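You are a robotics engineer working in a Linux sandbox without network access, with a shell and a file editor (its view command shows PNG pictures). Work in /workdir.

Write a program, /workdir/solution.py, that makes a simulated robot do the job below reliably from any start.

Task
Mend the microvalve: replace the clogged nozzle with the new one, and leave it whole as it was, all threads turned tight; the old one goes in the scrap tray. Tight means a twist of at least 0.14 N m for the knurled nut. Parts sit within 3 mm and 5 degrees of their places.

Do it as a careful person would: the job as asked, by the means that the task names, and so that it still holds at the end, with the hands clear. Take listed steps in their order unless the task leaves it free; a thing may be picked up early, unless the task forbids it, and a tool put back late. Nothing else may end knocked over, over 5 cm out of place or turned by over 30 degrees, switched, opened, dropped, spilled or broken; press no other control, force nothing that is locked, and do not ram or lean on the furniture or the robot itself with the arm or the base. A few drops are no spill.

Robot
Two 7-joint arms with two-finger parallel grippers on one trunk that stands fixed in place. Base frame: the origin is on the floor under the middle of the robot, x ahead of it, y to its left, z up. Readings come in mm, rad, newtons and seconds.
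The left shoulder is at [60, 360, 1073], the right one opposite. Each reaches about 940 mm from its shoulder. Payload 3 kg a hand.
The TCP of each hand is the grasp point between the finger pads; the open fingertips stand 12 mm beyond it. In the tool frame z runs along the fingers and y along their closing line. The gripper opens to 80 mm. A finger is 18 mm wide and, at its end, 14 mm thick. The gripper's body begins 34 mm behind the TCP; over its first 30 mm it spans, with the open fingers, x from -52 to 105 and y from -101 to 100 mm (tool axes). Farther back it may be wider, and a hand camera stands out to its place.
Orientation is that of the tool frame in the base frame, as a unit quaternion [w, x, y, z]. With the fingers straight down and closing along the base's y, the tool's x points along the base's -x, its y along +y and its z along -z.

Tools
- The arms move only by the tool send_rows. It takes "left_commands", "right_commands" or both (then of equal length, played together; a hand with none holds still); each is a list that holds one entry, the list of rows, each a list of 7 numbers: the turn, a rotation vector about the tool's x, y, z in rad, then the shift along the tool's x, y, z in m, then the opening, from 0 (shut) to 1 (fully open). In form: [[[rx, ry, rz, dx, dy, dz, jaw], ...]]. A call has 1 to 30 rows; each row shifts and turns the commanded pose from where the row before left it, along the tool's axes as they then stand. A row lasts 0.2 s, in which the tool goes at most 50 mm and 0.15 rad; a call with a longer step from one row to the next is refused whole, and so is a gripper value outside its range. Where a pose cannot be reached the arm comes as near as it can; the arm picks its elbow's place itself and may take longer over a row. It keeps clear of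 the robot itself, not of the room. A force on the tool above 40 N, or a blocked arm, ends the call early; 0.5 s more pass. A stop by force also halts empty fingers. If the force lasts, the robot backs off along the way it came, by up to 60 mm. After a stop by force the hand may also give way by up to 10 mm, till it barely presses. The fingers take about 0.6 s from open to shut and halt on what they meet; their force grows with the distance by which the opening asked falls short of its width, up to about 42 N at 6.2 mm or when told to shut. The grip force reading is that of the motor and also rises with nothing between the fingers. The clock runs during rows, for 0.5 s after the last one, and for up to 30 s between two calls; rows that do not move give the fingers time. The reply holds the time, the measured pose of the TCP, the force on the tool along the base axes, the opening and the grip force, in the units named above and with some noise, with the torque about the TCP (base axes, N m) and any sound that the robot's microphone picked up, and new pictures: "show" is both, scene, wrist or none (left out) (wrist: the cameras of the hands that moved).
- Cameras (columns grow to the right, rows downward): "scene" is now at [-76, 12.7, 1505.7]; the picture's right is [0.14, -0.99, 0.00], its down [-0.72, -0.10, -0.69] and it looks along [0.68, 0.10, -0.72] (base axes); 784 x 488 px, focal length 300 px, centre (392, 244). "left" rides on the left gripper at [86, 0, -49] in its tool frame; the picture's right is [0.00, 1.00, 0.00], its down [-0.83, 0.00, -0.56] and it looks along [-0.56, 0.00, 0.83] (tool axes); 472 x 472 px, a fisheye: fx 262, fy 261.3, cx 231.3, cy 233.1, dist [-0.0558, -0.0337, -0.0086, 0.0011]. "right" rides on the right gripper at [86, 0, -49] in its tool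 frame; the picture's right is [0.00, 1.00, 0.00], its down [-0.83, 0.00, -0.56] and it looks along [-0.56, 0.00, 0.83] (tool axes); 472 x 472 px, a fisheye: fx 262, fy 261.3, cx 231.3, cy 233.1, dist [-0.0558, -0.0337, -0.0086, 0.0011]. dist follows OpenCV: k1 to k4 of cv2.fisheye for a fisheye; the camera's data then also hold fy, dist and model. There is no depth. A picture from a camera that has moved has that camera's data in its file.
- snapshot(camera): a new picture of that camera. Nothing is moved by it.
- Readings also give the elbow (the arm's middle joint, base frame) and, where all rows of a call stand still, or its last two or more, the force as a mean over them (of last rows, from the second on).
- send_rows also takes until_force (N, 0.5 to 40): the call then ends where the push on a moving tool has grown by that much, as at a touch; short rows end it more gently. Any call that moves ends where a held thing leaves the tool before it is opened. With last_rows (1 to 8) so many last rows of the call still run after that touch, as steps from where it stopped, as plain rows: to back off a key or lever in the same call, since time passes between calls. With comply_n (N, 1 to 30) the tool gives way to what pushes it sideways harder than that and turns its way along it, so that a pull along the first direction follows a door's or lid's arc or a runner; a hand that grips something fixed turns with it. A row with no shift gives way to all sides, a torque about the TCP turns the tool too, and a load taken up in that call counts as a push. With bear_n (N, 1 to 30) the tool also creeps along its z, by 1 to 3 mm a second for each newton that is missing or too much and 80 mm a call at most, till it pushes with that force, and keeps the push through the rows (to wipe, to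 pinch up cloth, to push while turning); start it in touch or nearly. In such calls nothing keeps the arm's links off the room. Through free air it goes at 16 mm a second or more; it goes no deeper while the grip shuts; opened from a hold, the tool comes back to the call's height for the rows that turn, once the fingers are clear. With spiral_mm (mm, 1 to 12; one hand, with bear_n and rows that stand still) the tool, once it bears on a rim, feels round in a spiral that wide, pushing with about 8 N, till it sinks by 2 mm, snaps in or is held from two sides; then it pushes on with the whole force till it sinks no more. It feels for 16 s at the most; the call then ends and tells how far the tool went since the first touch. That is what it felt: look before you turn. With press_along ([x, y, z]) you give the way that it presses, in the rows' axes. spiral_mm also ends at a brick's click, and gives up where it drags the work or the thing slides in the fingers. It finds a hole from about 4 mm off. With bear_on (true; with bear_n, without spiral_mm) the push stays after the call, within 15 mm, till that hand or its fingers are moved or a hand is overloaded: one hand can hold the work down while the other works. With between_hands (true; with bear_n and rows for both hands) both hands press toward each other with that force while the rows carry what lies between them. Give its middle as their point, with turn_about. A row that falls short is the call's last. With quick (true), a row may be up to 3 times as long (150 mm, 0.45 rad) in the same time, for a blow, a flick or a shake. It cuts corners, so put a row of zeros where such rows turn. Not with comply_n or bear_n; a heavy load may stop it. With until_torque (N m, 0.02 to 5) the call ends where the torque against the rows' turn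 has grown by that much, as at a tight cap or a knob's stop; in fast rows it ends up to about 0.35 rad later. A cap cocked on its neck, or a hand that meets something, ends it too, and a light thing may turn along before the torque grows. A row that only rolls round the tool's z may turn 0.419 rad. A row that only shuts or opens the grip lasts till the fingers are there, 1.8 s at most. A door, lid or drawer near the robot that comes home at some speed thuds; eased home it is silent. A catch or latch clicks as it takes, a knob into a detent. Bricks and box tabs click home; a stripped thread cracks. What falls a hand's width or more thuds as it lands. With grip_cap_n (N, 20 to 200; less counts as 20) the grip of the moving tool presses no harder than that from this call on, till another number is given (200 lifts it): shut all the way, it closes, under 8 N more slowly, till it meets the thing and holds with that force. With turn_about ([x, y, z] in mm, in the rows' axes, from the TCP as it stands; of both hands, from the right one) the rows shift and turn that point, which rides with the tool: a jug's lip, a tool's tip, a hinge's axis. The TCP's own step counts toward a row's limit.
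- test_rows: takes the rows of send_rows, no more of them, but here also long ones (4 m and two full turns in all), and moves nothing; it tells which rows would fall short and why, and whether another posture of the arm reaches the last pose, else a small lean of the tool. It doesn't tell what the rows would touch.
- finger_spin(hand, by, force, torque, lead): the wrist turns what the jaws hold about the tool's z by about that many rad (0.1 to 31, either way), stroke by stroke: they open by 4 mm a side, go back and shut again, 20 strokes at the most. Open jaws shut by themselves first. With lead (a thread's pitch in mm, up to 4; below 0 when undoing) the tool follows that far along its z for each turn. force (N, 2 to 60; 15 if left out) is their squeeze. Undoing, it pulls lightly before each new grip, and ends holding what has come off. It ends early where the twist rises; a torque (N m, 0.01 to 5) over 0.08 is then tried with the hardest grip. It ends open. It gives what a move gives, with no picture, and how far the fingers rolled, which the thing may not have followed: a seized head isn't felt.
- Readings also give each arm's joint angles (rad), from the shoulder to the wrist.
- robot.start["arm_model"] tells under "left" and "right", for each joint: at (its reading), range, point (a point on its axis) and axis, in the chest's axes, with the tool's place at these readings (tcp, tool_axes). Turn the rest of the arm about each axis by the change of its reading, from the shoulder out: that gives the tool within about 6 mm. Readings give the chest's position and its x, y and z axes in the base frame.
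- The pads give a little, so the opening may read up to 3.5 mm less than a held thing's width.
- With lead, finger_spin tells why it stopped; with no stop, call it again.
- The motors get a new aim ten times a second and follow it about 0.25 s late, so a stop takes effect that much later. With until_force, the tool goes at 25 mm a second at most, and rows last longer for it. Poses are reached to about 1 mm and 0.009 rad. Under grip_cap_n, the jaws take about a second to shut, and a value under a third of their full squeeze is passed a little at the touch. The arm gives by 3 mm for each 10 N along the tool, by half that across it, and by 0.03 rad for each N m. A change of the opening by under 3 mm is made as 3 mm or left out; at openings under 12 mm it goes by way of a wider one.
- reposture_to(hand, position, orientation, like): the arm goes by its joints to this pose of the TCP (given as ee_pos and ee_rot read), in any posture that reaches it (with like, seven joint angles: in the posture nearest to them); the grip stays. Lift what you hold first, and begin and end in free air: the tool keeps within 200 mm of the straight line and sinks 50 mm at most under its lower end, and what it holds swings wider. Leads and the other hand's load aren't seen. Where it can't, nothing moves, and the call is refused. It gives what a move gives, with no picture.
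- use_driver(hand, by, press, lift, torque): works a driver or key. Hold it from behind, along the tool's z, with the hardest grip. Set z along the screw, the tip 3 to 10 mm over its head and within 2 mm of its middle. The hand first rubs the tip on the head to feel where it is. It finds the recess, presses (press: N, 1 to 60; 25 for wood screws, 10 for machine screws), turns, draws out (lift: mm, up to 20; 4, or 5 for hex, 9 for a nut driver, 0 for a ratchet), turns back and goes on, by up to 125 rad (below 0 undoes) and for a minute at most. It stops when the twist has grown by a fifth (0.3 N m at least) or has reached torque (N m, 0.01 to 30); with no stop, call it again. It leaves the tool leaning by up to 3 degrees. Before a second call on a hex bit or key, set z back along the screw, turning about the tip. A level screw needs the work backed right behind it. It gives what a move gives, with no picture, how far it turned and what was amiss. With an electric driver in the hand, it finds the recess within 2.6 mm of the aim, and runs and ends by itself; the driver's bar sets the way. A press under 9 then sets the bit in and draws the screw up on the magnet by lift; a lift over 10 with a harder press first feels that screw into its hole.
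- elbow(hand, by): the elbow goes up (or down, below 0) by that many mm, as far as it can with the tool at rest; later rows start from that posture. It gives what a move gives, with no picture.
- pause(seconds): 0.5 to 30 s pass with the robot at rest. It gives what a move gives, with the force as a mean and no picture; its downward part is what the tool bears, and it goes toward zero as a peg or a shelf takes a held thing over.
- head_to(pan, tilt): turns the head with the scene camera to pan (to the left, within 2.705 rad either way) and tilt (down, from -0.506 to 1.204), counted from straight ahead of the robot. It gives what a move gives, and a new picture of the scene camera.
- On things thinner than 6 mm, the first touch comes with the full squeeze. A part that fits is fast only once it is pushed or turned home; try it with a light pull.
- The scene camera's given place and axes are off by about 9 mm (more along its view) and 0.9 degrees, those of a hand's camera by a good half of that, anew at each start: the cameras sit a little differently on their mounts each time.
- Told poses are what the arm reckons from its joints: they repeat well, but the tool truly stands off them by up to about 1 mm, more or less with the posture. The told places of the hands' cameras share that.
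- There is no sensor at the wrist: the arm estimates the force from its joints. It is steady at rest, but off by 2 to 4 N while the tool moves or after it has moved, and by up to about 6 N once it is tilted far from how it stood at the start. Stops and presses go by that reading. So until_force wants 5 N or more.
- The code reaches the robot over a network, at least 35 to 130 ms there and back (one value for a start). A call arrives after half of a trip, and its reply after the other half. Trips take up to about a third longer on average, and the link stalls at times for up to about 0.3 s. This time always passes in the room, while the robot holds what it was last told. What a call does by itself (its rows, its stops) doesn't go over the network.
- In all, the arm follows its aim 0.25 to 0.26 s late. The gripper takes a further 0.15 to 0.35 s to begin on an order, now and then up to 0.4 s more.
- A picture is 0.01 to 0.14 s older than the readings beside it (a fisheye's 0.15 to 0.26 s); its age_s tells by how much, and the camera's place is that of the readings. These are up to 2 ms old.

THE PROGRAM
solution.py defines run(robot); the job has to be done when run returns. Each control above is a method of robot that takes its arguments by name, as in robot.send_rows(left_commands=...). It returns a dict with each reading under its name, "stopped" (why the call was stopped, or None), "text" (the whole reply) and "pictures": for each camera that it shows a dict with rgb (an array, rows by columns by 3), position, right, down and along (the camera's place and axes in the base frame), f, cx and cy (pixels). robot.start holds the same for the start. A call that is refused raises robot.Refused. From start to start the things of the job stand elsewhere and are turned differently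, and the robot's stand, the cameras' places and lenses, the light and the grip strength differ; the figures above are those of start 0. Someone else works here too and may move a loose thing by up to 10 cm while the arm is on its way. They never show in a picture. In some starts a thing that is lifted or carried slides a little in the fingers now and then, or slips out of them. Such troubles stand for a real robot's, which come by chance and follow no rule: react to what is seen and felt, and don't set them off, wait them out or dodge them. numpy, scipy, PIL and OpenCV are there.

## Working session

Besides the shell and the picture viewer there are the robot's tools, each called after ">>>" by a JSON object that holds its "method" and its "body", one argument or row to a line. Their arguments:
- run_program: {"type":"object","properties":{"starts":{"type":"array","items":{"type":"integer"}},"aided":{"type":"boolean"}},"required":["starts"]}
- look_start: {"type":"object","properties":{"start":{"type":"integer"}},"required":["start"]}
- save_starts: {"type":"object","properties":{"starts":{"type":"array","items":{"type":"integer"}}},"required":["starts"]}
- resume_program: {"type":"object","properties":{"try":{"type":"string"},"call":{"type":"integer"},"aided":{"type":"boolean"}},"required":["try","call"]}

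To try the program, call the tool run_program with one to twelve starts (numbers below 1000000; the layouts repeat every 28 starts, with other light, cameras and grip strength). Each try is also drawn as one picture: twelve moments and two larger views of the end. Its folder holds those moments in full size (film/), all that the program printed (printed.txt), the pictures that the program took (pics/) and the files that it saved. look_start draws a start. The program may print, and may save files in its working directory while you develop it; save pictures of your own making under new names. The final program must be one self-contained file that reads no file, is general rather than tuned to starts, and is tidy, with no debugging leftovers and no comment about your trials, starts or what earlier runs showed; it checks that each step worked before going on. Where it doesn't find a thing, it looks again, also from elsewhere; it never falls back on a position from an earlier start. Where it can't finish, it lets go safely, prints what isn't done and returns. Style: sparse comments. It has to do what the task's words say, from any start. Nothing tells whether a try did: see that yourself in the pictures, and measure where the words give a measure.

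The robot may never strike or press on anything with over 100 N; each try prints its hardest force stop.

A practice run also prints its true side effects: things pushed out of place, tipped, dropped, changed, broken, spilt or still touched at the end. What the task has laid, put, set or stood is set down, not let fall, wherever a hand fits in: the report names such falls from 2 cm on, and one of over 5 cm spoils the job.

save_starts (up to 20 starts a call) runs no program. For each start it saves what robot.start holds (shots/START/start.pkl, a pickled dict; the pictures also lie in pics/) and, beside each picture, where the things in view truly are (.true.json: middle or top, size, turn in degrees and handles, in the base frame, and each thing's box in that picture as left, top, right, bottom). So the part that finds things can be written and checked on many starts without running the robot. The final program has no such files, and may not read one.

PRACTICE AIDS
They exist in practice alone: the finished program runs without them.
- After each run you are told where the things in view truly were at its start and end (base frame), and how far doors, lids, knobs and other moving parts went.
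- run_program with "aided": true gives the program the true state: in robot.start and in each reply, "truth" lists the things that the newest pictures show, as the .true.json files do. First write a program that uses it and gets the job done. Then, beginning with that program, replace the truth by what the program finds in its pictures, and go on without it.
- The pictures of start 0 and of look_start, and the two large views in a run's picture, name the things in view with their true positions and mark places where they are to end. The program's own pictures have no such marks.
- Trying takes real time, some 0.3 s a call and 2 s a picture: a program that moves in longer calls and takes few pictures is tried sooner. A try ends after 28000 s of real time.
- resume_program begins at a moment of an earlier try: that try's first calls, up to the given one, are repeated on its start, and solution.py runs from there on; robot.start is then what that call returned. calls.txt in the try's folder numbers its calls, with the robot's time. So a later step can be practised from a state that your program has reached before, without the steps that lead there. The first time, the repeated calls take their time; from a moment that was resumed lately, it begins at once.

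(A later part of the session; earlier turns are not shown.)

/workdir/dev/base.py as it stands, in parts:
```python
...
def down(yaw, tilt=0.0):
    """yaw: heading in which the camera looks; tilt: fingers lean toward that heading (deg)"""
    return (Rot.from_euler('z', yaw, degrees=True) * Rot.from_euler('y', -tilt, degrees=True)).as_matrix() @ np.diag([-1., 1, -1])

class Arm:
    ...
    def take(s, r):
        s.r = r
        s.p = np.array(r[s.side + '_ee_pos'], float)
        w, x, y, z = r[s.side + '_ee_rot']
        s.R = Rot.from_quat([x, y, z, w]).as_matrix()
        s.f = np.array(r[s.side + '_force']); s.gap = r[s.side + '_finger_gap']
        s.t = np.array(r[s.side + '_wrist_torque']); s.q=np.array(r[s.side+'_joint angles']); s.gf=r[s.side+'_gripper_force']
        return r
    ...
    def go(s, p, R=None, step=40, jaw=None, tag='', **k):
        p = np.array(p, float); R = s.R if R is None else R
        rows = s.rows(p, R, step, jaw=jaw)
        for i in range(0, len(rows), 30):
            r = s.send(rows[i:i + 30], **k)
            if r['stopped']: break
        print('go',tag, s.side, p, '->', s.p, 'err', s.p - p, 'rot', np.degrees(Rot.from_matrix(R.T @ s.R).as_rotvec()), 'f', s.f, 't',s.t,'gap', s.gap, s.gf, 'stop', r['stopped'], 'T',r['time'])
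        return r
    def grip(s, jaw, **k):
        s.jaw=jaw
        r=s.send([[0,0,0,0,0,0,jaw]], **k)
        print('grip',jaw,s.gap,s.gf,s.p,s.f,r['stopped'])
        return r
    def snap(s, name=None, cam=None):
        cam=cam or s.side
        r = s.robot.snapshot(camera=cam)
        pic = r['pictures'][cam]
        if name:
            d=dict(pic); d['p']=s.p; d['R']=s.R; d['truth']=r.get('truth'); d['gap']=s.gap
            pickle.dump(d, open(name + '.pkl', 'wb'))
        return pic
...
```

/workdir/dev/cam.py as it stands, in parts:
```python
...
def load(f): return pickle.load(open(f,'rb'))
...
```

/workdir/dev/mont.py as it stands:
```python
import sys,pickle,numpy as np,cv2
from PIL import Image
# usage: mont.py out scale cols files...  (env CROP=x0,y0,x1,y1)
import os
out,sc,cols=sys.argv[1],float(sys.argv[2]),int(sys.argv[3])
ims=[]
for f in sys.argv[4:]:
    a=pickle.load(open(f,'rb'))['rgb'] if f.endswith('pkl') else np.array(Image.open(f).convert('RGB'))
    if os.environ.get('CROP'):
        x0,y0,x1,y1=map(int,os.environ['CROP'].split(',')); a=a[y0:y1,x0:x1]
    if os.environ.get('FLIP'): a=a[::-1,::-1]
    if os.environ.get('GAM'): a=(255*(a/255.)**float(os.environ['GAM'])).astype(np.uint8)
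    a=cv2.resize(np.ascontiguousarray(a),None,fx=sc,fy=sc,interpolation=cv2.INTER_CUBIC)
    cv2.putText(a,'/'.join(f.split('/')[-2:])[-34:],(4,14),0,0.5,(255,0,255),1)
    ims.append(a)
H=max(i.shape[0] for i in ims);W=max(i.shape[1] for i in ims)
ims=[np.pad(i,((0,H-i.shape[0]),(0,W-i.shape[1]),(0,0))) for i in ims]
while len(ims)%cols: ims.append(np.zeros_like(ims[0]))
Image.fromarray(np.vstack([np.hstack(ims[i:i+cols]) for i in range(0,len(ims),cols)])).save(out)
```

View /workdir/a.png

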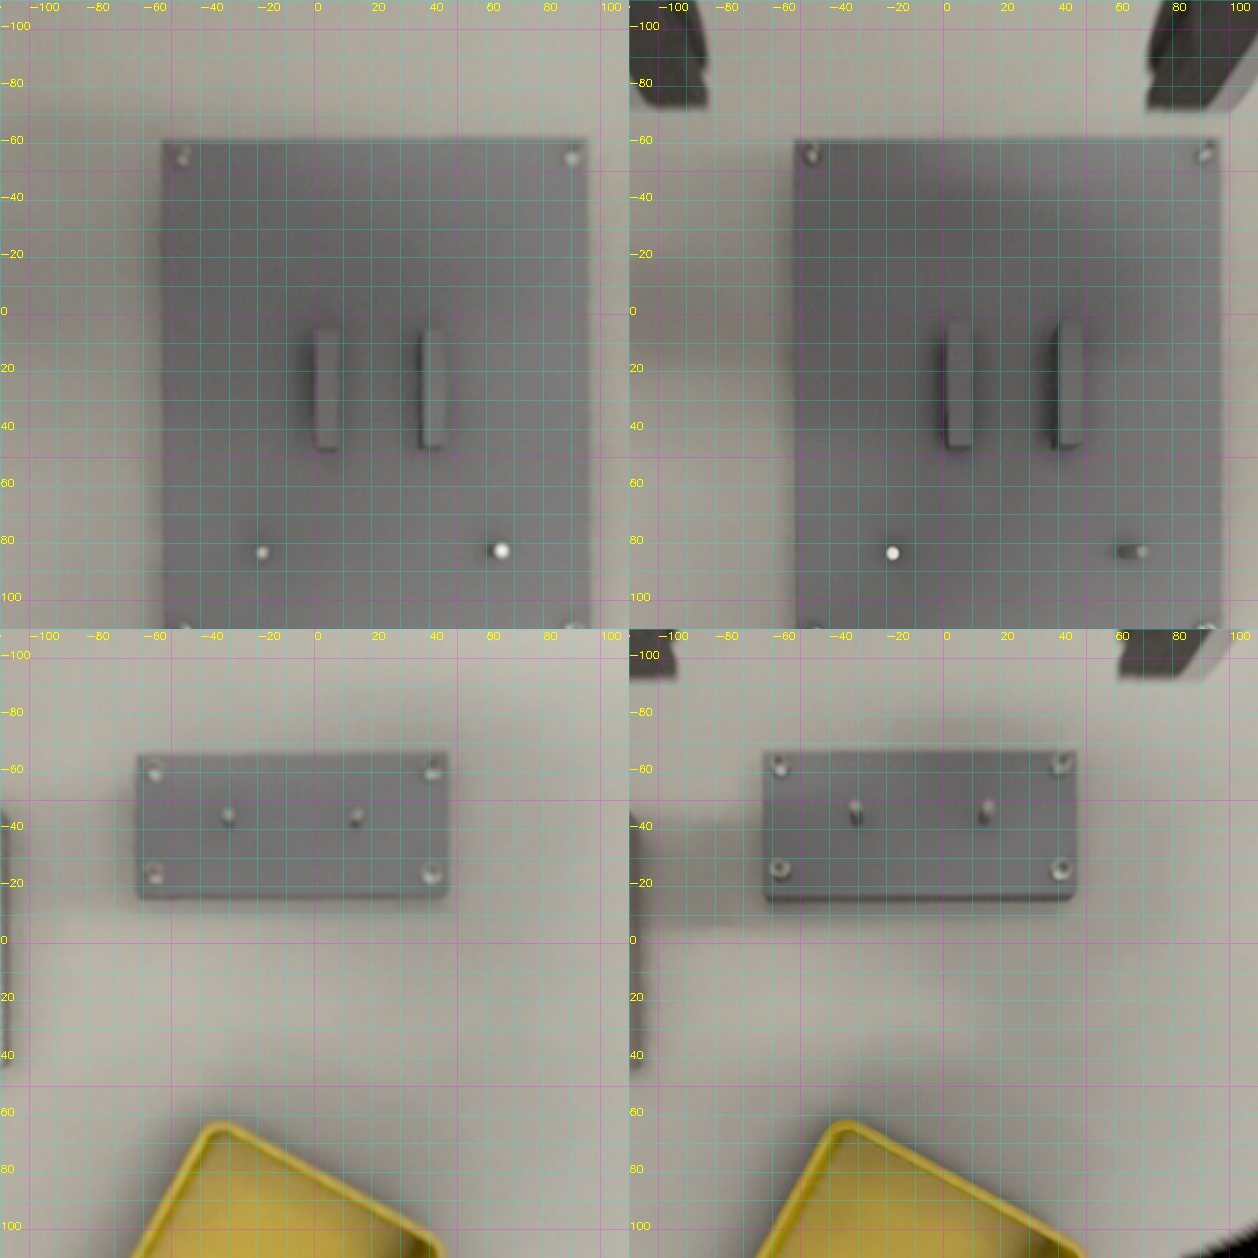

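```bash
cd /workdir; cat dev/base.py > solution.py; cat >> solution.py <<'E'

def run(robot):
    L=Arm(robot,'left'); A=Arm(robot,'right')
    L.go([400,550,1100],down(0))
    A.go([523,40,900],down(90))
    A.go([523,40,812])
    A.snap('h0')
    A.grip(0.3); A.snap('h1')
    r=A.go([523,40,825],step=2); print(r['text'])
    A.snap('h2')
    A.go([523,40,880],step=10); A.snap('h3')
    A.go([560,220,880]); A.go([560,220,770]); 
    A.go([560,220,750],step=3,until_force=6); A.snap('h4')
    A.grip(1)
    A.go([560,220,880])
    A.go([523,40,860]); r=robot.snapshot(camera='right'); print(r['truth'])
    for yaw in (90,45,0,-45):
        A.go([523,40,835],down(yaw)); A.snap(f'v{yaw}')
    A.go([523,40,850],down(0))
    A.go([510,40,850],down(0,35)); A.go([520,40,840],down(0,35)); A.snap('s0')
    A.go([523,40,880],down(0))
    A.go([553,40,850],down(0)); A.snap('s1')
E
```

```text
(no output)
```

>>> {"method": "run_program", "body": {
  "starts": [24],
  "aided": true
}}

```text
start 24: the program ran to its end; ended at 39 s after 33 calls; force stops 0; side effects: none; picture: runs/005_start24/film.png
truly, at the start (base frame, mm): nozzle middle [645.0, 29.0, 734.0], turned -106.0 degrees; nozzle hood middle [523.0, 40.0, 802.0], turned -90.0 degrees; scrap top [392.0, -115.0, 724.0], turned -29.0 degrees; scrap tray middle [392.0, -115.0, 731.0], turned -29.0 degrees; leaflet middle [798.0, 88.0, 853.0], turned -90.0 degrees
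truly, at the end (base frame, mm): nozzle middle [645.0, 29.0, 734.0], turned -106.0 degrees; heater plate middle [523.0, 40.0, 800.0], turned -90.0 degrees; nozzle hood middle [561.0, 220.0, 750.0], turned -90.0 degrees; knurled nut middle [523.0, 70.0, 812.0], turned -90.0 degrees; knurled nut middle [523.0, 10.0, 812.0], turned -90.0 degrees; clogged nozzle middle [523.0, 40.0, 800.0], turned -90.0 degrees; scrap top [392.0, -115.0, 724.0], turned -29.0 degrees; leaflet middle [798.0, 88.0, 853.0], turned -90.0 degrees; scrap tray middle [392.0, -115.0, 731.0], turned -29.0 degrees
: [79.0, 24.0, 9.0], 'yaw': -90.0, 'tilt': 0, 'foot_top_z': [796.0, 805.0]}, {'name': 'nozzle hood', 'centre': [561.0, 220.0, 750.0], 'size': [90.0, 34.0, 48.0], 'yaw': -90.0, 'tilt': 0, 'foot_top_z': [726.0, 774.0]}, {'name': 'knurled nut', 'centre': [523.0, 70.0, 812.0], 'size': [22.0, 20.0, 14.0], 'yaw': -90.0, 'tilt': 0, 'foot_top_z': [805.0, 819.0]}, {'name': 'knurled nut', 'centre': [523.0, 10.0, 812.0], 'size': [22.0, 20.0, 14.0], 'yaw': -90.0, 'tilt': 0, 'foot_top_z': [805.0, 819.0]}, {'name': 'clogged nozzle', 'centre': [523.0, 40.0, 800.0], 'size': [17.0, 20.0, 29.0], 'yaw': -90.0, 'tilt': 0, 'foot_top_z': [786.0, 815.0]}, {'name': 'scrap', 'top': [392.0, -115.0, 724.0], 'size': [104.0, 84.0], 'yaw': -29.0}, {'name': 'scrap tray', 'centre': [392.0, -115.0, 731.0], 'size': [110.0, 90.0, 22.0], 'yaw': -29.0, 'tilt': 0, 'foot_top_z': [720.0, 742.0]}, {'name': 'leaflet', 'centre': [798.0, 88.0, 853.0], 'size': [420.0, 193.0, 265.0], 'yaw': -90.0, 'tilt': 0, 'foot_top_z': [720.0, 985.0]}]
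go  right [523.  40. 835.] -> [523.7  38.9 834.4] err [ 0.7 -1.1 -0.6] rot [-0.16  0.   -0.  ] f [ 0.7  0.6 -0.2] t [-0.24  0.05  0.3 ] gap 79.9 0.0 stop None T 24.7
go  right [523.  40. 835.] -> [522.6  40.1 835.4] err [-0.4  0.1  0.4] rot [ 0.34 -0.23  0.33] f [ 0.2 -0.6  1. ] t [-0.17 -0.01  0.24] gap 79.9 0.1 stop None T 26.8
go  right [523.  40. 835.] -> [522.6  40.3 835. ] err [-0.4  0.3  0. ] rot [-0.11  0.23 -0.11] f [ 0.1 -0.9 -0.1] t [-0.17  0.2   0.14] gap 79.9 0.1 stop None T 28.8
go  right [523.  40. 835.] -> [523.7  40.1 835. ] err [0.7 0.1 0. ] rot [ 0.15  0.06 -0.08] f [-0.9 -0.4  0.8] t [-0.08 -0.01  0.08] gap 79.9 0.0 stop None T 30.8
go  right [523.  40. 850.] -> [523.   39.6 849.9] err [ 0.  -0.4 -0.1] rot [ 0.23 -0.11 -0.23] f [-0.4 -1.  -1.8] t [-0.01 -0.15  0.14] gap 79.9 0.1 stop None T 32.8
go  right [510.  40. 850.] -> [509.8  40.6 849.5] err [-0.2  0.6 -0.5] rot [-0.15  0.31  0.29] f [-1.9 -1.5  0.5] t [-0.15 -0.17  0.1 ] gap 79.9 0.1 stop None T 34.6
go  right [520.  40. 840.] -> [520.3  39.4 839.9] err [ 0.3 -0.6 -0.1] rot [ 0.22 -0.17 -0.07] f [-1.6 -0.9  0.9] t [-0.39 -0.22  0.31] gap 79.9 0.0 stop None T 35.6
go  right [523.  40. 880.] -> [523.   39.9 880.1] err [ 0.  -0.1  0.1] rot [-0.23 -0.11 -0.11] f [ 0.3 -0.5 -0.5] t [ 0.02 -0.14  0.19] gap 79.9 0.1 stop None T 37.6
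go  right [553.  40. 850.] -> [552.8  40.5 850.3] err [-0.2  0.5  0.3] rot [-0.23 -0.11 -0.11] f [-0.2 -0.5  1. ] t [-0.04  0.05  0.22] gap 79.9 0.0 stop None T 38.6
```

```bash
cd /workdir/runs/005_start24; head -c 3500 printed.txt; GAM=0.7 CROP=86,120,386,420 FLIP=1 python3 ../../dev/mont.py ../../a.png 1.8 3 h1.pkl h3.pkl v90.pkl v45.pkl v0.pkl s0.pkl
```

```text
go  left [ 400.  550. 1100.] -> [ 400.   549.8 1099.9] err [ 0.  -0.2 -0.1] rot [0.23 0.   0.11] f [ 0.3 -1.8  0.2] t [ 0.2  -0.04 -0.19] gap 79.9 0.1 stop None T 2.4
go  right [523.  40. 900.] -> [522.7  40.4 899.6] err [-0.3  0.4 -0.4] rot [-0.16  0.32 -0.32] f [ 1.  -1.1  0.8] t [0.   0.2  0.19] gap 79.9 0.1 stop None T 5.5
go  right [523.  40. 812.] -> [523.4  40.2 812.7] err [0.4 0.2 0.7] rot [ 0.16 -0.49  0.24] f [-0.7 -0.9  0.8] t [ 0.   -0.08  0.18] gap 79.9 0.0 stop None T 6.7
grip 0.3 33.5 44.7 [522.1  39.8 812.5] [-3.6 -1.5  0.9] None
go  right [523.  40. 825.] -> [524.3  39.6 825.3] err [ 1.3 -0.4  0.3] rot [ 0.16 -0.16 -0.  ] f [-1.2 -0.3 -0.4] t [-0.09  0.06  0.24] gap 33.5 44.7 stop None T 10.7
time: 10.7
left_ee_pos: [400.2, 549.4, 1099.8]
left_ee_rot: [0.0, 0.0, 1.0, 0.0]
left_force: [0.5, -0.3, 1.5]
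left_wrist_torque: [0.08, 0.08, -0.01]
left_finger_gap: 79.9
left_gripper_force: 0.0
left_joint angles: [-0.122, -0.545, -0.342, 2.499, -0.19, 1.166, -0.344]
left_elbow: [-39.9, 376.2, 1384.1]
right_ee_pos: [524.3, 39.6, 825.3]
right_ee_rot: [-0.002, 0.708, -0.707, -0.001]
right_force: [-1.2, -0.3, -0.4]
right_wrist_torque: [-0.09, 0.06, 0.24]
right_finger_gap: 33.5
right_gripper_force: 44.7
right_joint angles: [0.41, 0.578, 0.304, 1.97, -0.278, 0.63, -0.681]
right_elbow: [268.9, -242.0, 1295.0]
right joints allow a turn about the tool's z of: [3.491, -3.316]
chest position: [0.1, 0.2, 1073.0]
chest axes: [[1.0, 0.0, 0.0], [0.0, 1.0, 0.0], [0.0, 0.0, 1.0]]
head pan, tilt: [0.093, 0.967]
heard: pop
go  right [523.  40. 880.] -> [522.7  40.7 879.7] err [-0.3  0.7 -0.3] rot [-0.08  0.08  0.  ] f [-0.8  1.5 -0.7] t [-0.4  -0.17  0.23] gap 33.8 46.7 stop None T 12.7
go  right [560. 220. 880.] -> [560.4 220.  880. ] err [0.4 0.  0. ] rot [ 0.08  0.08 -0.  ] f [-0.8 -0.1 -1.3] t [-0.18 -0.14  0.15] gap 33.8 45.8 stop None T 14.4
go  right [560. 220. 770.] -> [560.2 219.4 770.6] err [ 0.2 -0.6  0.6] rot [ 0.16 -0.16 -0.08] f [ 0.  -1.3  0.9] t [-0.26  0.    0.19] gap 33.8 46.4 stop None T 15.7
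go  right [560. 220. 750.] -> [560.8 220.3 760.5] err [ 0.8  0.3 10.5] rot [-0.16  0.16  0.  ] f [ 0.7 -1.1  0.7] t [-0.05  0.2   0.3 ] gap 33.8 46.3 stop stopped in row 6 (right hand): the force on the tool changed by as much as was asked; the commanded pose now lies on the row's line, as far along as the tool got T 17.5
grip 1 79.9 0.1 [560.3 219.2 760.3] [ 0.3 -0.6 -0.7] None
go  right [560. 220. 880.] -> [559.8 220.  879.6] err [-0.2  0.  -0.4] rot [-0.08 -0.08  0.08] f [-0.1  0.3  0.7] t [-0.12  0.01  0.12] gap 79.9 0.2 stop None T 20.6
go  right [523.  40. 860.] -> [523.   41.3 861. ] err [0.  1.3 1. ] rot [ 0.08  0.08 -0.  ] f [-0.5 -0.6 -0.4] t [-0.21  0.09  0.22] gap 79.9 0.1 stop None T 22.9
[{'name': 'nozzle', 'centre': [645.0, 29.0, 734.0], 'size': [17.0, 20.0, 29.0], 'yaw': -106.0, 'tilt': 0, 'foot_top_z': [720.0, 749.0]}, {'name': 'heater plate', 'centre': [523.0, 40.0, 800.0], 'size': [79.0, 24.0, 9.0], 'yaw': -90.0, 'tilt': 0, 'foot_top_z': [796.0, 805.0]}, {'name': 'nozzle hood', 'centre': [561.0, 220.0, 750.0], 'size': [90.0, 34.0, 48.0], 'yaw': -90.0, 'tilt': 0, 'foot_top_z': [726.0, 774.0]}, {'name': 'knurled nut', 'centre': [523.0, 70.0, 812.0], 'size': [22.0, 20.0, 14.0], 'yaw': -90.0, 'tilt': 0, 'foot_top_z': [805.0, 819.0]}, {'name': 'knurled nut', 'centre': [523.0, 10.0, 812.0], 'size': [22.0, 20.0, 14.0], 'yaw': -90.0, 'tilt': 0, 'foot_top_z': [805.0, 819.0]}, {'name': 'clogged nozzle', 'centre': [523.0, 40.0, 800.0]
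```

View /workdir/a.png

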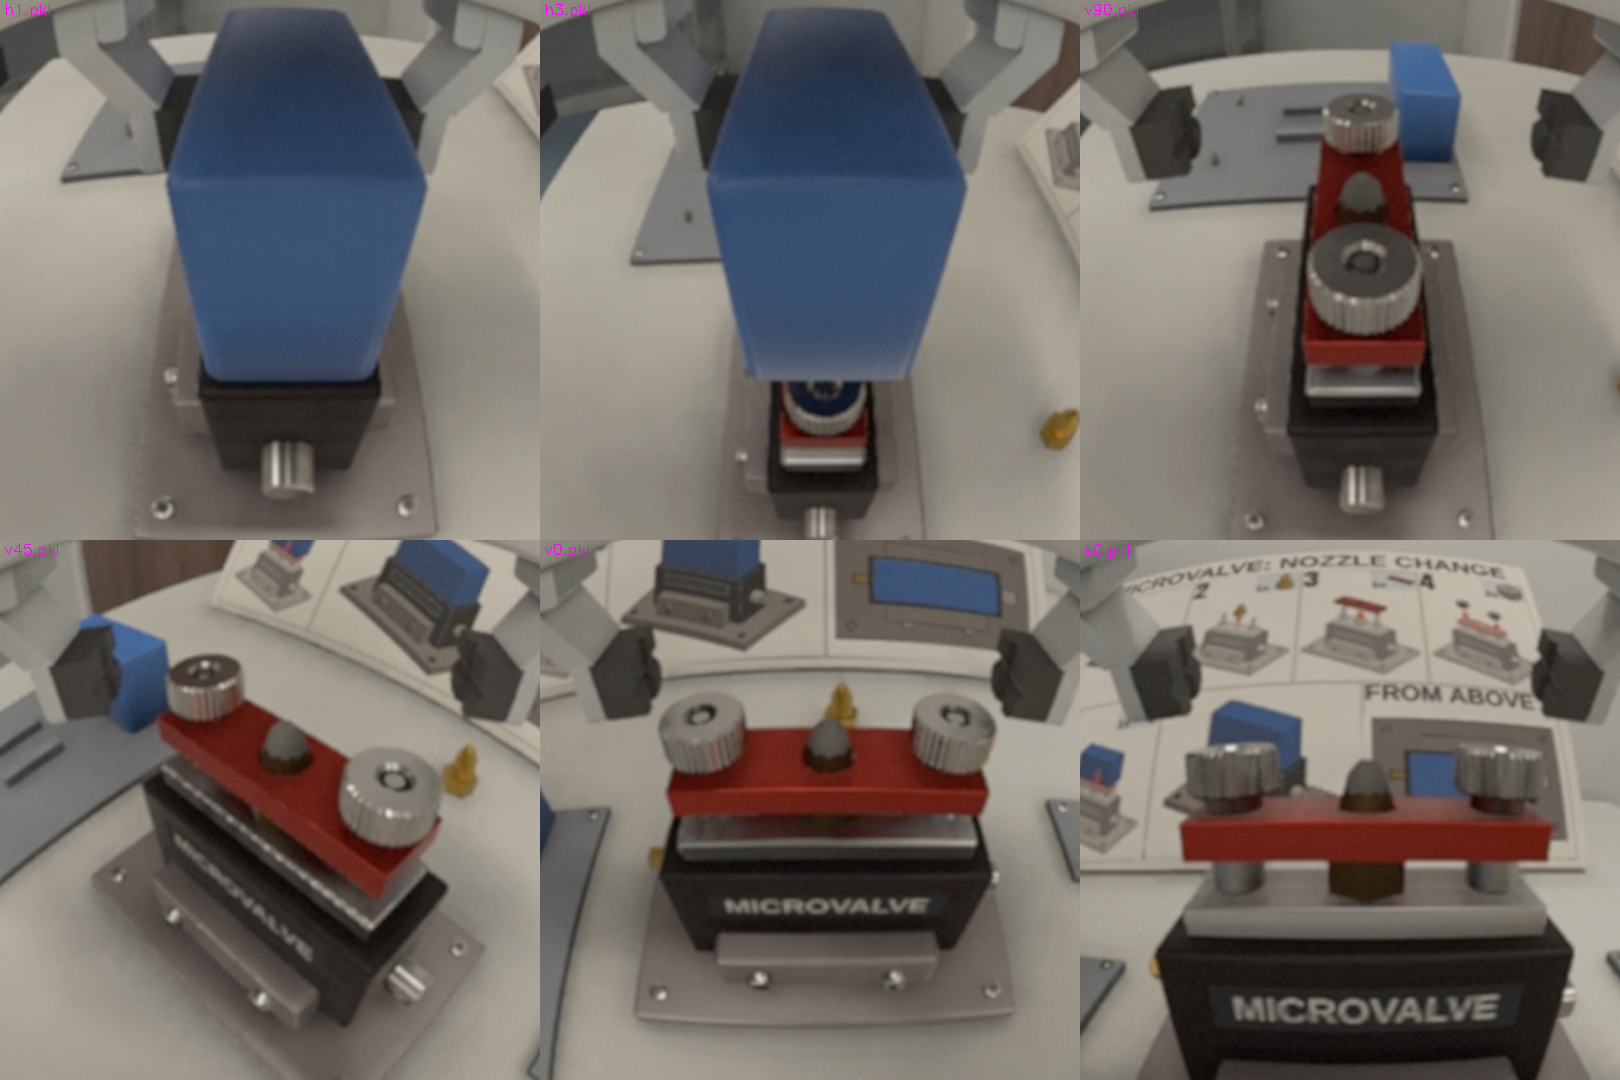

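```bash
cd /workdir; cat runs/005_start24/calls.txt | tr '\n' ';'; cat >> dev/base.py <<'E'
def tr(r, names=None):
    for t in r.get('truth') or []:
        if t['name'] not in ('scrap','leaflet','scrap tray') and (names is None or any(n in t['name'] for n in names)):
            print('   ',t['name'],t.get('centre'),t['yaw'],t.get('tilt'),t.get('foot_top_z'),{k:v for k,v in t.items() if k not in ('name','centre','yaw','tilt','foot_top_z','size','box')})
def extra(r):
    ls=r['text'].split('\n')
    print('   TEXT',[l for l in ls if not l.startswith(('left_','right_','chest','head pan','time'))], {k:v for k,v in r.items() if not k.startswith(('left_','right_','chest','head pan','time','text','pictures','truth','arm_model'))})
def spin(A, **k):
    r=A.take(A.robot.finger_spin(hand=A.side, **k)); A.jaw=min(1,A.gap/80)
    print('spin',k,A.p,'yaw',np.degrees(np.arctan2(-A.R[1,0],-A.R[0,0])),'gap',A.gap,A.gf,A.f,A.t,'T',r['time']); extra(r); return r
def look(A,name=None,names=None):
    r=A.robot.snapshot(camera=A.side); tr(r,names)
    if name:
        d=dict(r['pictures'][A.side]); d['p']=A.p; d['R']=A.R; d['truth']=r.get('truth'); d['gap']=A.gap
        pickle.dump(d, open(name + '.pkl', 'wb'))
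E
cat dev/base.py > solution.py; cat >> solution.py <<'E'

def run(robot):
    A=Arm(robot,'right')
    A.go([523,10,850],down(90),jaw=0.4)
    A.go([523,10,820],step=8); look(A,'n0')
    A.grip(0.2); look(A,'n1')
    for i in range(8):
        spin(A,by=-6.28,force=40,lead=-1.0)
        look(A,f'm{i}',['nut'])
E
```

```text
1 2.4 s send_rows;2 5.5 s send_rows;3 6.7 s send_rows;4 6.8 s snapshot;5 8.5 s send_rows;6 8.6 s snapshot;7 10.7 s send_rows;8 10.8 s snapshot;9 12.7 s send_rows;10 12.8 s snapshot;11 14.4 s send_rows;12 15.7 s send_rows;13 17.5 s send_rows;14 17.7 s snapshot;15 19.3 s send_rows;16 20.6 s send_rows;17 22.9 s send_rows;18 23.1 s snapshot;19 24.7 s send_rows;20 24.9 s snapshot;21 26.8 s send_rows;22 26.9 s snapshot;23 28.8 s send_rows;24 28.9 s snapshot;25 30.8 s send_rows;26 30.9 s snapshot;27 32.8 s send_rows;28 34.6 s send_rows;29 35.6 s send_rows;30 35.8 s snapshot;31 37.6 s send_rows;32 38.6 s send_rows;33 38.8 s snapshot;
```

>>> {"method": "resume_program", "body": {
  "try": "runs/005_start24",
  "call": 19,
  "aided": true
}}

```text
start 24: the program ran to its end; ended at 297 s after 21 calls; force stops 0; side effects: none; picture: runs/006_start24/film.png
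truly, at the start (base frame, mm): nozzle middle [645.0, 29.0, 734.0], turned -106.0 degrees; nozzle hood middle [523.0, 40.0, 802.0], turned -90.0 degrees; scrap top [392.0, -115.0, 724.0], turned -29.0 degrees; scrap tray middle [392.0, -115.0, 731.0], turned -29.0 degrees; leaflet middle [798.0, 88.0, 853.0], turned -90.0 degrees
truly, at the end (base frame, mm): nozzle middle [645.0, 29.0, 734.0], turned -106.0 degrees; heater plate middle [523.0, 40.0, 800.0], turned -90.0 degrees; nozzle hood middle [561.0, 220.0, 750.0], turned -90.0 degrees; knurled nut middle [523.0, 70.0, 812.0], turned -73.0 degrees; knurled nut middle [523.0, 10.0, 818.0], turned 87.0 degrees; scrap top [392.0, -115.0, 724.0], turned -29.0 degrees; scrap tray middle [392.0, -115.0, 731.0], turned -29.0 degrees; leaflet middle [798.0, 88.0, 853.0], turned -90.0 degrees
.0] {}
    knurled nut [523.0, 10.0, 814.0] -93.0 0 [807.0, 821.0] {}
spin {'by': -6.28, 'force': 40, 'lead': -1.0} [522.1  10.3 829.4] yaw -93.07903455705899 gap 31.7 0.1 [-0.6  0.4 -0.3] [-0.2  -0.02  0.23] T 160.9
   TEXT ['fingers rolled: -6.283', 'strokes: 3'] {'stopped': None, 'fingers rolled': -6.283, 'strokes': 3}
    knurled nut [523.0, 70.0, 812.0] -73.0 0 [805.0, 819.0] {}
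    knurled nut [523.0, 10.0, 815.0] -93.0 0 [808.0, 822.0] {}
spin {'by': -6.28, 'force': 40, 'lead': -1.0} [522.2  10.1 829.8] yaw -92.91684114618334 gap 31.7 0.0 [-0.4  0.3 -0.7] [-0.24 -0.04  0.15] T 194.8
   TEXT ['fingers rolled: -6.283', 'strokes: 3'] {'stopped': None, 'fingers rolled': -6.283, 'strokes': 3}
    knurled nut [523.0, 70.0, 812.0] -73.0 0 [805.0, 819.0] {}
    knurled nut [523.0, 10.0, 816.0] -93.0 0 [809.0, 823.0] {}
spin {'by': -6.28, 'force': 40, 'lead': -1.0} [522.3  10.3 831.3] yaw -92.99994869193955 gap 31.7 0.1 [-0.1 -0.6 -0.3] [-0.01  0.14  0.09] T 228.7
   TEXT ['fingers rolled: -6.283', 'strokes: 3'] {'stopped': None, 'fingers rolled': -6.283, 'strokes': 3}
    knurled nut [523.0, 70.0, 812.0] -73.0 0 [805.0, 819.0] {}
    knurled nut [523.0, 10.0, 817.0] -93.0 0 [810.0, 824.0] {}
spin {'by': -6.28, 'force': 40, 'lead': -1.0} [522.4  10.4 832.7] yaw -93.07874861180638 gap 31.7 0.0 [-0.6  0.4  0.1] [-0.05 -0.1   0.15] T 262.3
   TEXT ['fingers rolled: -6.283', 'strokes: 3'] {'stopped': None, 'fingers rolled': -6.283, 'strokes': 3}
    knurled nut [523.0, 70.0, 812.0] -73.0 0 [805.0, 819.0] {}
    knurled nut [523.0, 10.0, 818.0] -93.0 0 [811.0, 825.0] {}
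spin {'by': -6.28, 'force': 40, 'lead': -1.0} [521.9   8.8 838.3] yaw -93.07829109908286 gap 19.4 37.0 [-0.1  0.4 -1.4] [-0.17  0.01  0.36] T 280.3
   TEXT ['fingers rolled: -3.142', 'strokes: 2', 'stopped: it has come off its thread and is still held'] {'stopped': 'it has come off its thread and is still held', 'fingers rolled': -3.142, 'strokes': 2}
    knurled nut [523.0, 70.0, 812.0] -73.0 0 [805.0, 819.0] {}
    knurled nut [523.0, 10.0, 824.0] 87.0 0 [817.0, 831.0] {}
spin {'by': -6.28, 'force': 40, 'lead': -1.0} [521.5   8.6 836.5] yaw 87.08407991183633 gap 0.0 30.1 [-0.5  0.3  0.2] [-0.21  0.03  0.14] T 297.0
   TEXT ['fingers rolled: 0.0', 'strokes: 0', 'stopped: the grip shut on nothing'] {'stopped': 'the grip shut on nothing', 'fingers rolled': 0.0, 'strokes': 0}
    knurled nut [523.0, 70.0, 812.0] -73.0 0 [805.0, 819.0] {}
    knurled nut [523.0, 10.0, 818.0] 87.0 0 [811.0, 825.0] {}
```

```bash
cd /workdir/runs/006_start24; head -c 2500 printed.txt; cat calls.txt | tail -22| tr '\n' ';'; GAM=0.7 CROP=106,220,356,440 FLIP=1 python3 ../../dev/mont.py ../../a.png 2 3 n0.pkl n1.pkl m0.pkl m5.pkl m6.pkl m7.pkl
```

```text
go  right [523.  10. 850.] -> [522.1   9.7 850.1] err [-0.9 -0.3  0.1] rot [ 0.08  0.24 -0.  ] f [ 0.3 -1.  -1.1] t [-0.12 -0.01  0.19] gap 32.0 0.1 stop None T 26.1
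go  right [523.  10. 820.] -> [523.9  10.2 820. ] err [0.9 0.2 0. ] rot [0. 0. 0.] f [ 2.  -0.2 -0.1] t [-0.13  0.42  0.38] gap 32.0 0.0 stop None T 27.5
    nozzle [645.0, 29.0, 734.0] -106.0 0 [720.0, 749.0] {}
    heater plate [523.0, 40.0, 800.0] -90.0 0 [796.0, 805.0] {}
    nozzle hood [561.0, 220.0, 750.0] -90.0 0 [726.0, 774.0] {}
    knurled nut [523.0, 70.0, 812.0] -90.0 0 [805.0, 819.0] {}
    knurled nut [523.0, 10.0, 812.0] -90.0 0 [805.0, 819.0] {}
    clogged nozzle [523.0, 40.0, 800.0] -90.0 0 [786.0, 815.0] {}
grip 0.2 20.2 28.1 [522.2  10.2 819.8] [-0.6 -0.7  0.1] None
    nozzle [645.0, 29.0, 734.0] -106.0 0 [720.0, 749.0] {}
    heater plate [523.0, 40.0, 800.0] -90.0 0 [796.0, 805.0] {}
    nozzle hood [561.0, 220.0, 750.0] -90.0 0 [726.0, 774.0] {}
    knurled nut [523.0, 70.0, 812.0] -90.0 0 [805.0, 819.0] {}
    knurled nut [523.0, 10.0, 812.0] -90.0 0 [805.0, 819.0] {}
    clogged nozzle [523.0, 40.0, 800.0] -90.0 0 [786.0, 815.0] {}
spin {'by': -6.28, 'force': 40, 'lead': -1.0} [522.4  10.3 826.5] yaw 86.67539697747789 gap 79.9 0.0 [-0.2  1.4  1.7] [-0.33 -0.03  0.06] T 100.8
   TEXT ['fingers rolled: -6.283', 'strokes: 5'] {'stopped': None, 'fingers rolled': -6.283, 'strokes': 5}
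    knurled nut [523.0, 70.0, 812.0] -73.0 0 [805.0, 819.0] {}
    knurled nut [523.0, 10.0, 813.0] -92.0 0 [806.0, 820.0] {}
spin {'by': -6.28, 'force': 40, 'lead': -1.0} [522.6  10.5 828.2] yaw -93.32402792620849 gap 31.7 0.1 [-0.8 -1.1 -0.5] [ 0.02 -0.07  0.38] T 127.1
   TEXT ['fingers rolled: -6.283', 'strokes: 3'] {'stopped': None, 'fingers rolled': -6.283, 'strokes': 3}
    knurled nut [523.0, 70.0, 812.0] -73.0 0 [805.0, 819.0] {}
    knurled nut [523.0, 10.0, 814.0] -93.0 0 [807.0, 821.0] {}
spin {'by': -6.28, 'force': 40, 'lead': -1.0} [522.1  10.3 829.4] yaw -93.07903455705899 gap 31.7 0.1 [-0.6  0.4 -0.3] [-0.2  -0.02  0.23] T 160.9
   TEXT ['fingers rolled: -6.283', 'strokes: 3'] {'stopped': None, 'fingers rolled': -6.283, 'strokes': 3}
    knurled nut [523.0, 70.0, 812.0] -73.0 0 [805.0, 819.0] {}
    knurled nut [523.0, 10.0, 815.0] -93.0 0 [808.0, 822.0] {}
spin {'by': -6.28, 'force': 40, 'lead': -1.0} [522.2  10.1 829.8] yaw -92.91684114618334 gap 31.7 0.0 [-0.4  0.3 -0.7] [-0.24 -0.04  0.15] T 194.8
   TEXT ['fingers rolled: -6.283', 'strokes: 3'] {'stopped': None, 'fingers19 24.7 s send_rows;20 26.1 s send_rows;21 27.5 s send_rows;22 27.6 s snapshot;23 28.9 s send_rows;24 29.0 s snapshot;25 100.8 s finger_spin;26 100.9 s snapshot;27 127.1 s finger_spin;28 127.2 s snapshot;29 160.9 s finger_spin;30 161.0 s snapshot;31 194.8 s finger_spin;32 194.9 s snapshot;33 228.7 s finger_spin;34 228.8 s snapshot;35 262.3 s finger_spin;36 262.5 s snapshot;37 280.3 s finger_spin;38 280.4 s snapshot;39 297.0 s finger_spin;40 297.1 s snapshot;
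```

View /workdir/a.png

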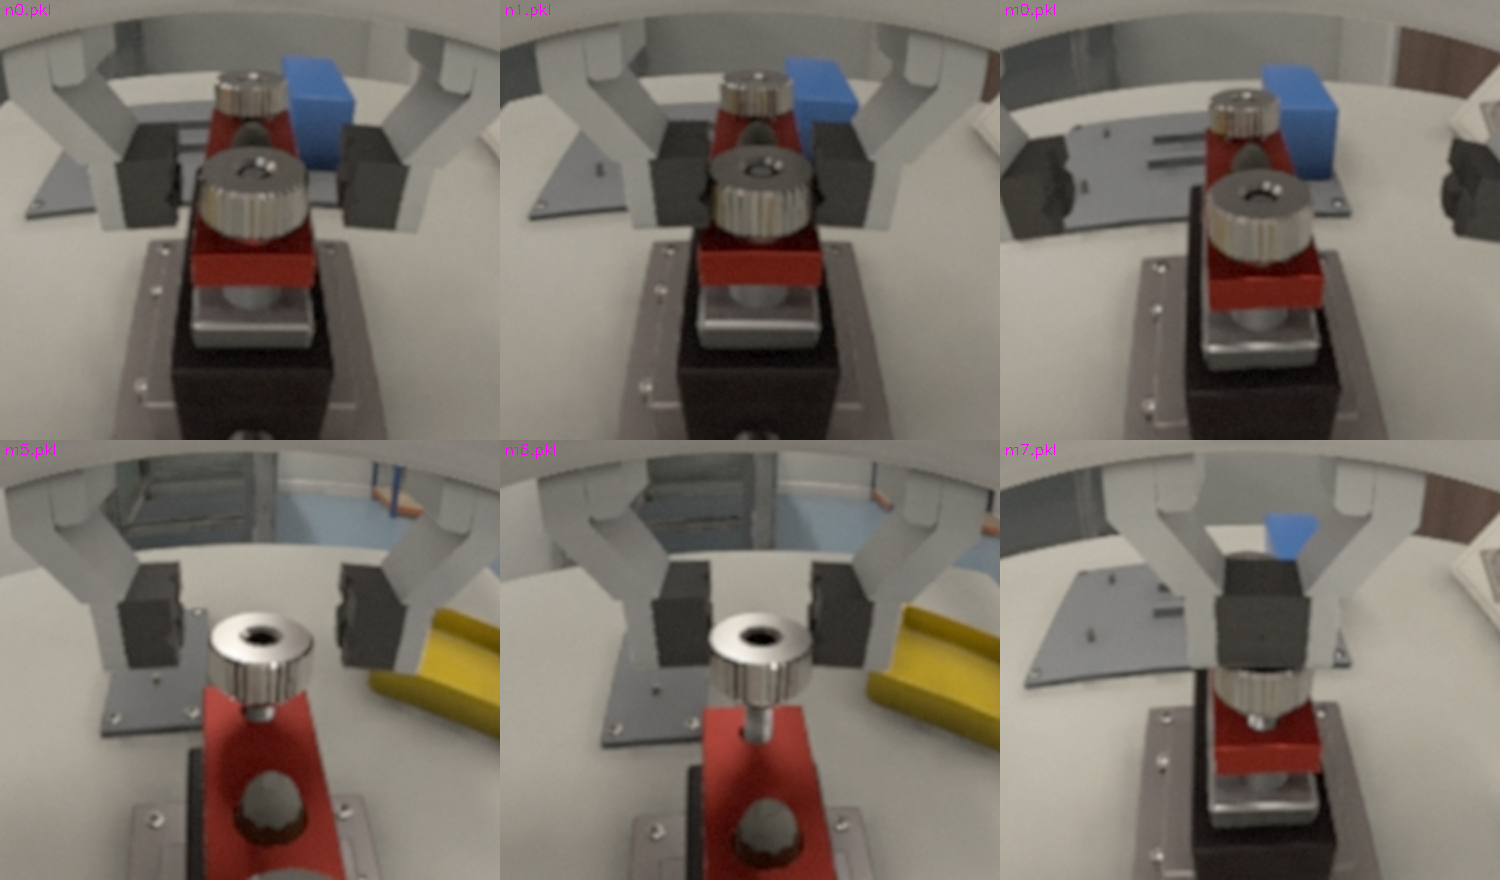

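View /workdir/runs/006_start24/film.png

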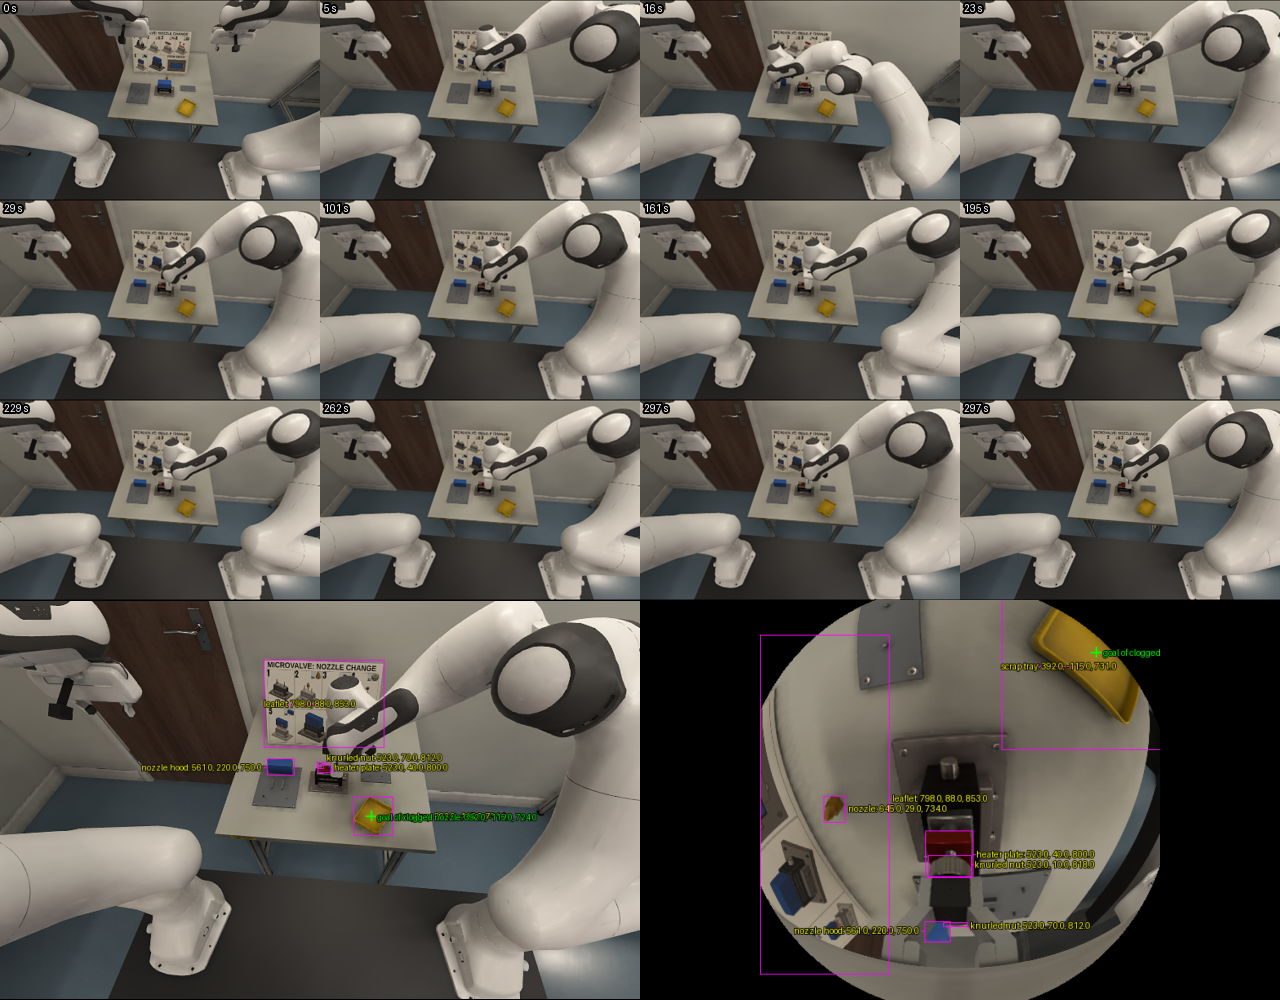

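>>> {"method": "save_starts", "body": {
  "starts": [28,29,30,32,42,44,48,49,54,57,58,60,77,1001,50000]
}}

```text
shots/28: start.pkl, pics/000_scene.true.json, pics/000_right.true.json, pics/000_left.true.json
shots/29: start.pkl, pics/000_scene.true.json, pics/000_right.true.json, pics/000_left.true.json
shots/30: start.pkl, pics/000_scene.true.json, pics/000_right.true.json, pics/000_left.true.json
shots/32: start.pkl, pics/000_scene.true.json, pics/000_right.true.json, pics/000_left.true.json
shots/42: start.pkl, pics/000_scene.true.json, pics/000_right.true.json, pics/000_left.true.json
shots/44: start.pkl, pics/000_scene.true.json, pics/000_right.true.json, pics/000_left.true.json
shots/48: start.pkl, pics/000_scene.true.json, pics/000_right.true.json, pics/000_left.true.json
shots/49: start.pkl, pics/000_scene.true.json, pics/000_right.true.json, pics/000_left.true.json
shots/54: start.pkl, pics/000_scene.true.json, pics/000_right.true.json, pics/000_left.true.json
shots/57: start.pkl, pics/000_scene.true.json, pics/000_right.true.json, pics/000_left.true.json
shots/58: start.pkl, pics/000_scene.true.json, pics/000_right.true.json, pics/000_left.true.json
shots/60: start.pkl, pics/000_scene.true.json, pics/000_right.true.json, pics/000_left.true.json
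shots/77: start.pkl, pics/000_scene.true.json, pics/000_right.true.json, pics/000_left.true.json
shots/1001: start.pkl, pics/000_scene.true.json, pics/000_right.true.json, pics/000_left.true.json
shots/50000: start.pkl, pics/000_scene.true.json, pics/000_right.true.json, pics/000_left.true.json
```

```bash
cd /workdir; cat > t.py <<'E'
import json,pickle,numpy as np
for s in [0,28,1,29,57,2,30,58,4,32,60,14,42,16,44,20,48,21,49,77,1001,26,54,50000]:
    T={}
    for c in ['scene','left','right']:
        for t in json.load(open(f'shots/{s}/pics/000_{c}.true.json'))['things']:
            T.setdefault(t['name'],t)
    d=pickle.load(open(f'shots/{s}/start.pkl','rb'))
    p=d['pictures']
    print(s,s%28,' | '.join(f"{n[:8]} {[int(x) for x in t.get('centre',[])]} {t['yaw']:.0f} {t.get('tilt')}" for n,t in sorted(T.items()) if n!='scrap'), d['right_ee_pos'],p['right']['f'],p['right']['cx'],p['scene']['f'])
E
python3 t.py
```

```text
0 0 nozzle [753, 30, 734] -81 0 | nozzle h [624, 186, 802] -45 0 | scrap tr [639, 12, 731] 57 0 [505.8, -133.2, 1003.5] 262.0 231.3 300.3
28 0 leaflet [837, 326, 853] -47 0 | nozzle [753, 30, 734] -81 0 | nozzle h [624, 186, 802] -45 0 | scrap tr [639, 12, 731] 57 0 [686.2, -116.8, 1110.1] 262.0 231.3 295.5
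1 1 leaflet [736, 216, 853] -45 0 | nozzle [580, -13, 728] 165 90 | nozzle h [660, 9, 802] -45 0 | scrap tr [656, -159, 731] 111 0 [634.5, -283.2, 1007.6] 262.0 231.3 335.4
29 1 leaflet [736, 216, 853] -45 0 | nozzle [580, -13, 728] 165 90 | nozzle h [660, 9, 802] -45 0 | scrap tr [656, -159, 731] 111 0 [578.1, -321.6, 1103.9] 262.0 231.3 386.6
57 1 leaflet [736, 216, 853] -45 0 | nozzle [580, -13, 728] 165 90 | nozzle h [660, 9, 802] -45 0 | scrap tr [656, -159, 731] 111 0 [545.4, -206.9, 1065.8] 262.0 231.3 386.8
2 2 leaflet [830, 124, 853] -47 0 | nozzle [671, 99, 728] -103 90 | nozzle h [624, 45, 802] -45 0 | scrap tr [593, -126, 731] -8 0 [559.6, -159.6, 1021.0] 262.0 231.3 384.5
30 2 leaflet [830, 124, 853] -47 0 | nozzle [671, 99, 728] -103 90 | nozzle h [624, 45, 802] -45 0 | scrap tr [593, -126, 731] -8 0 [546.5, -169.1, 1093.4] 262.0 231.3 343.8
58 2 nozzle [671, 99, 728] -103 90 | nozzle h [624, 45, 802] -45 0 | scrap tr [593, -126, 731] -8 0 [515.7, -252.8, 1056.7] 262.0 231.3 374.4
4 4 leaflet [854, 140, 853] -44 0 | nozzle [504, 57, 737] -12 22 | nozzle h [624, 45, 802] -45 0 | scrap tr [689, -137, 731] -69 0 [595.9, -277.6, 1104.7] 262.0 231.3 375.9
32 4 leaflet [854, 140, 853] -44 0 | nozzle [504, 57, 737] -12 22 | nozzle h [624, 45, 802] -45 0 | scrap tr [689, -137, 731] -69 0 [552.3, -175.0, 1037.7] 262.0 231.3 338.6
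60 4 leaflet [854, 140, 853] -44 0 | nozzle [504, 57, 737] -12 22 | nozzle h [624, 45, 802] -45 0 | scrap tr [689, -137, 731] -69 0 [625.5, -171.4, 1040.3] 262.0 231.3 305.2
14 14 leaflet [803, 335, 853] -53 0 | nozzle [599, 233, 740] -77 0 | nozzle h [695, 115, 802] -45 0 | scrap tr [657, -78, 731] -53 0 [542.8, -114.2, 1016.7] 262.0 231.3 311.1
42 14 leaflet [803, 335, 853] -53 0 | nozzle [599, 233, 740] -77 0 | nozzle h [695, 115, 802] -45 0 | scrap tr [657, -78, 731] -53 0 [584.7, -155.3, 1090.6] 262.0 231.3 346.0
16 16 leaflet [712, 311, 853] -48 0 | nozzle [746, 12, 740] 171 0 | nozzle h [589, 80, 802] -45 0 | scrap tr [560, -80, 731] -29 0 [646.9, -217.0, 1062.9] 262.0 231.3 330.3
44 16 leaflet [712, 311, 853] -48 0 | nozzle [746, 12, 740] 171 0 | nozzle h [589, 80, 802] -45 0 | scrap tr [560, -80, 731] -29 0 [543.1, -134.3, 1002.1] 262.0 231.3 321.6
20 20 leaflet [723, 2, 853] -97 0 | nozzle [466, 121, 728] -165 90 | nozzle h [523, 40, 802] -90 0 | scrap tr [388, -117, 731] -69 0 [486.4, -164.9, 1110.3] 262.0 231.3 291.2
48 20 leaflet [723, 2, 853] -97 0 | nozzle [466, 121, 728] -165 90 | nozzle h [523, 40, 802] -90 0 [623.5, -282.2, 1074.3] 262.0 231.3 334.0
21 21 nozzle [679, 73, 730] -119 85 | nozzle h [766, 45, 802] -45 0 | scrap tr [830, -150, 731] -29 0 [591.8, -265.9, 1029.5] 262.0 231.3 356.2
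49 21 leaflet [1012, 193, 853] -55 0 | nozzle [679, 73, 730] -119 85 | nozzle h [766, 45, 802] -45 0 | scrap tr [830, -150, 731] -29 0 [526.8, -188.3, 1016.8] 262.0 231.3 338.1
77 21 nozzle [679, 73, 730] -119 85 | nozzle h [766, 45, 802] -45 0 [578.9, -221.7, 1107.0] 262.0 231.3 401.0
1001 21 nozzle [679, 73, 730] -119 85 | nozzle h [766, 45, 802] -45 0 | scrap tr [830, -150, 731] -29 0 [639.2, -218.9, 1105.9] 262.0 231.3 399.1
26 26 nozzle [667, 114, 742] 29 0 | nozzle h [695, 45, 802] -45 0 | scrap tr [598, -37, 731] -39 0 [639.0, -209.3, 1101.5] 262.0 231.3 388.4
54 26 leaflet [864, 248, 853] -65 0 | nozzle [667, 114, 742] 29 0 | nozzle h [695, 45, 802] -45 0 | scrap tr [598, -37, 731] -39 0 [570.6, -146.6, 1102.1] 262.0 231.3 365.1
50000 20 leaflet [723, 2, 853] -97 0 | nozzle [466, 121, 728] -165 90 | nozzle h [523, 40, 802] -90 0 | scrap tr [389, -117, 731] -69 0 [620.3, -181.2, 1051.9] 262.0 231.3 364.7
```

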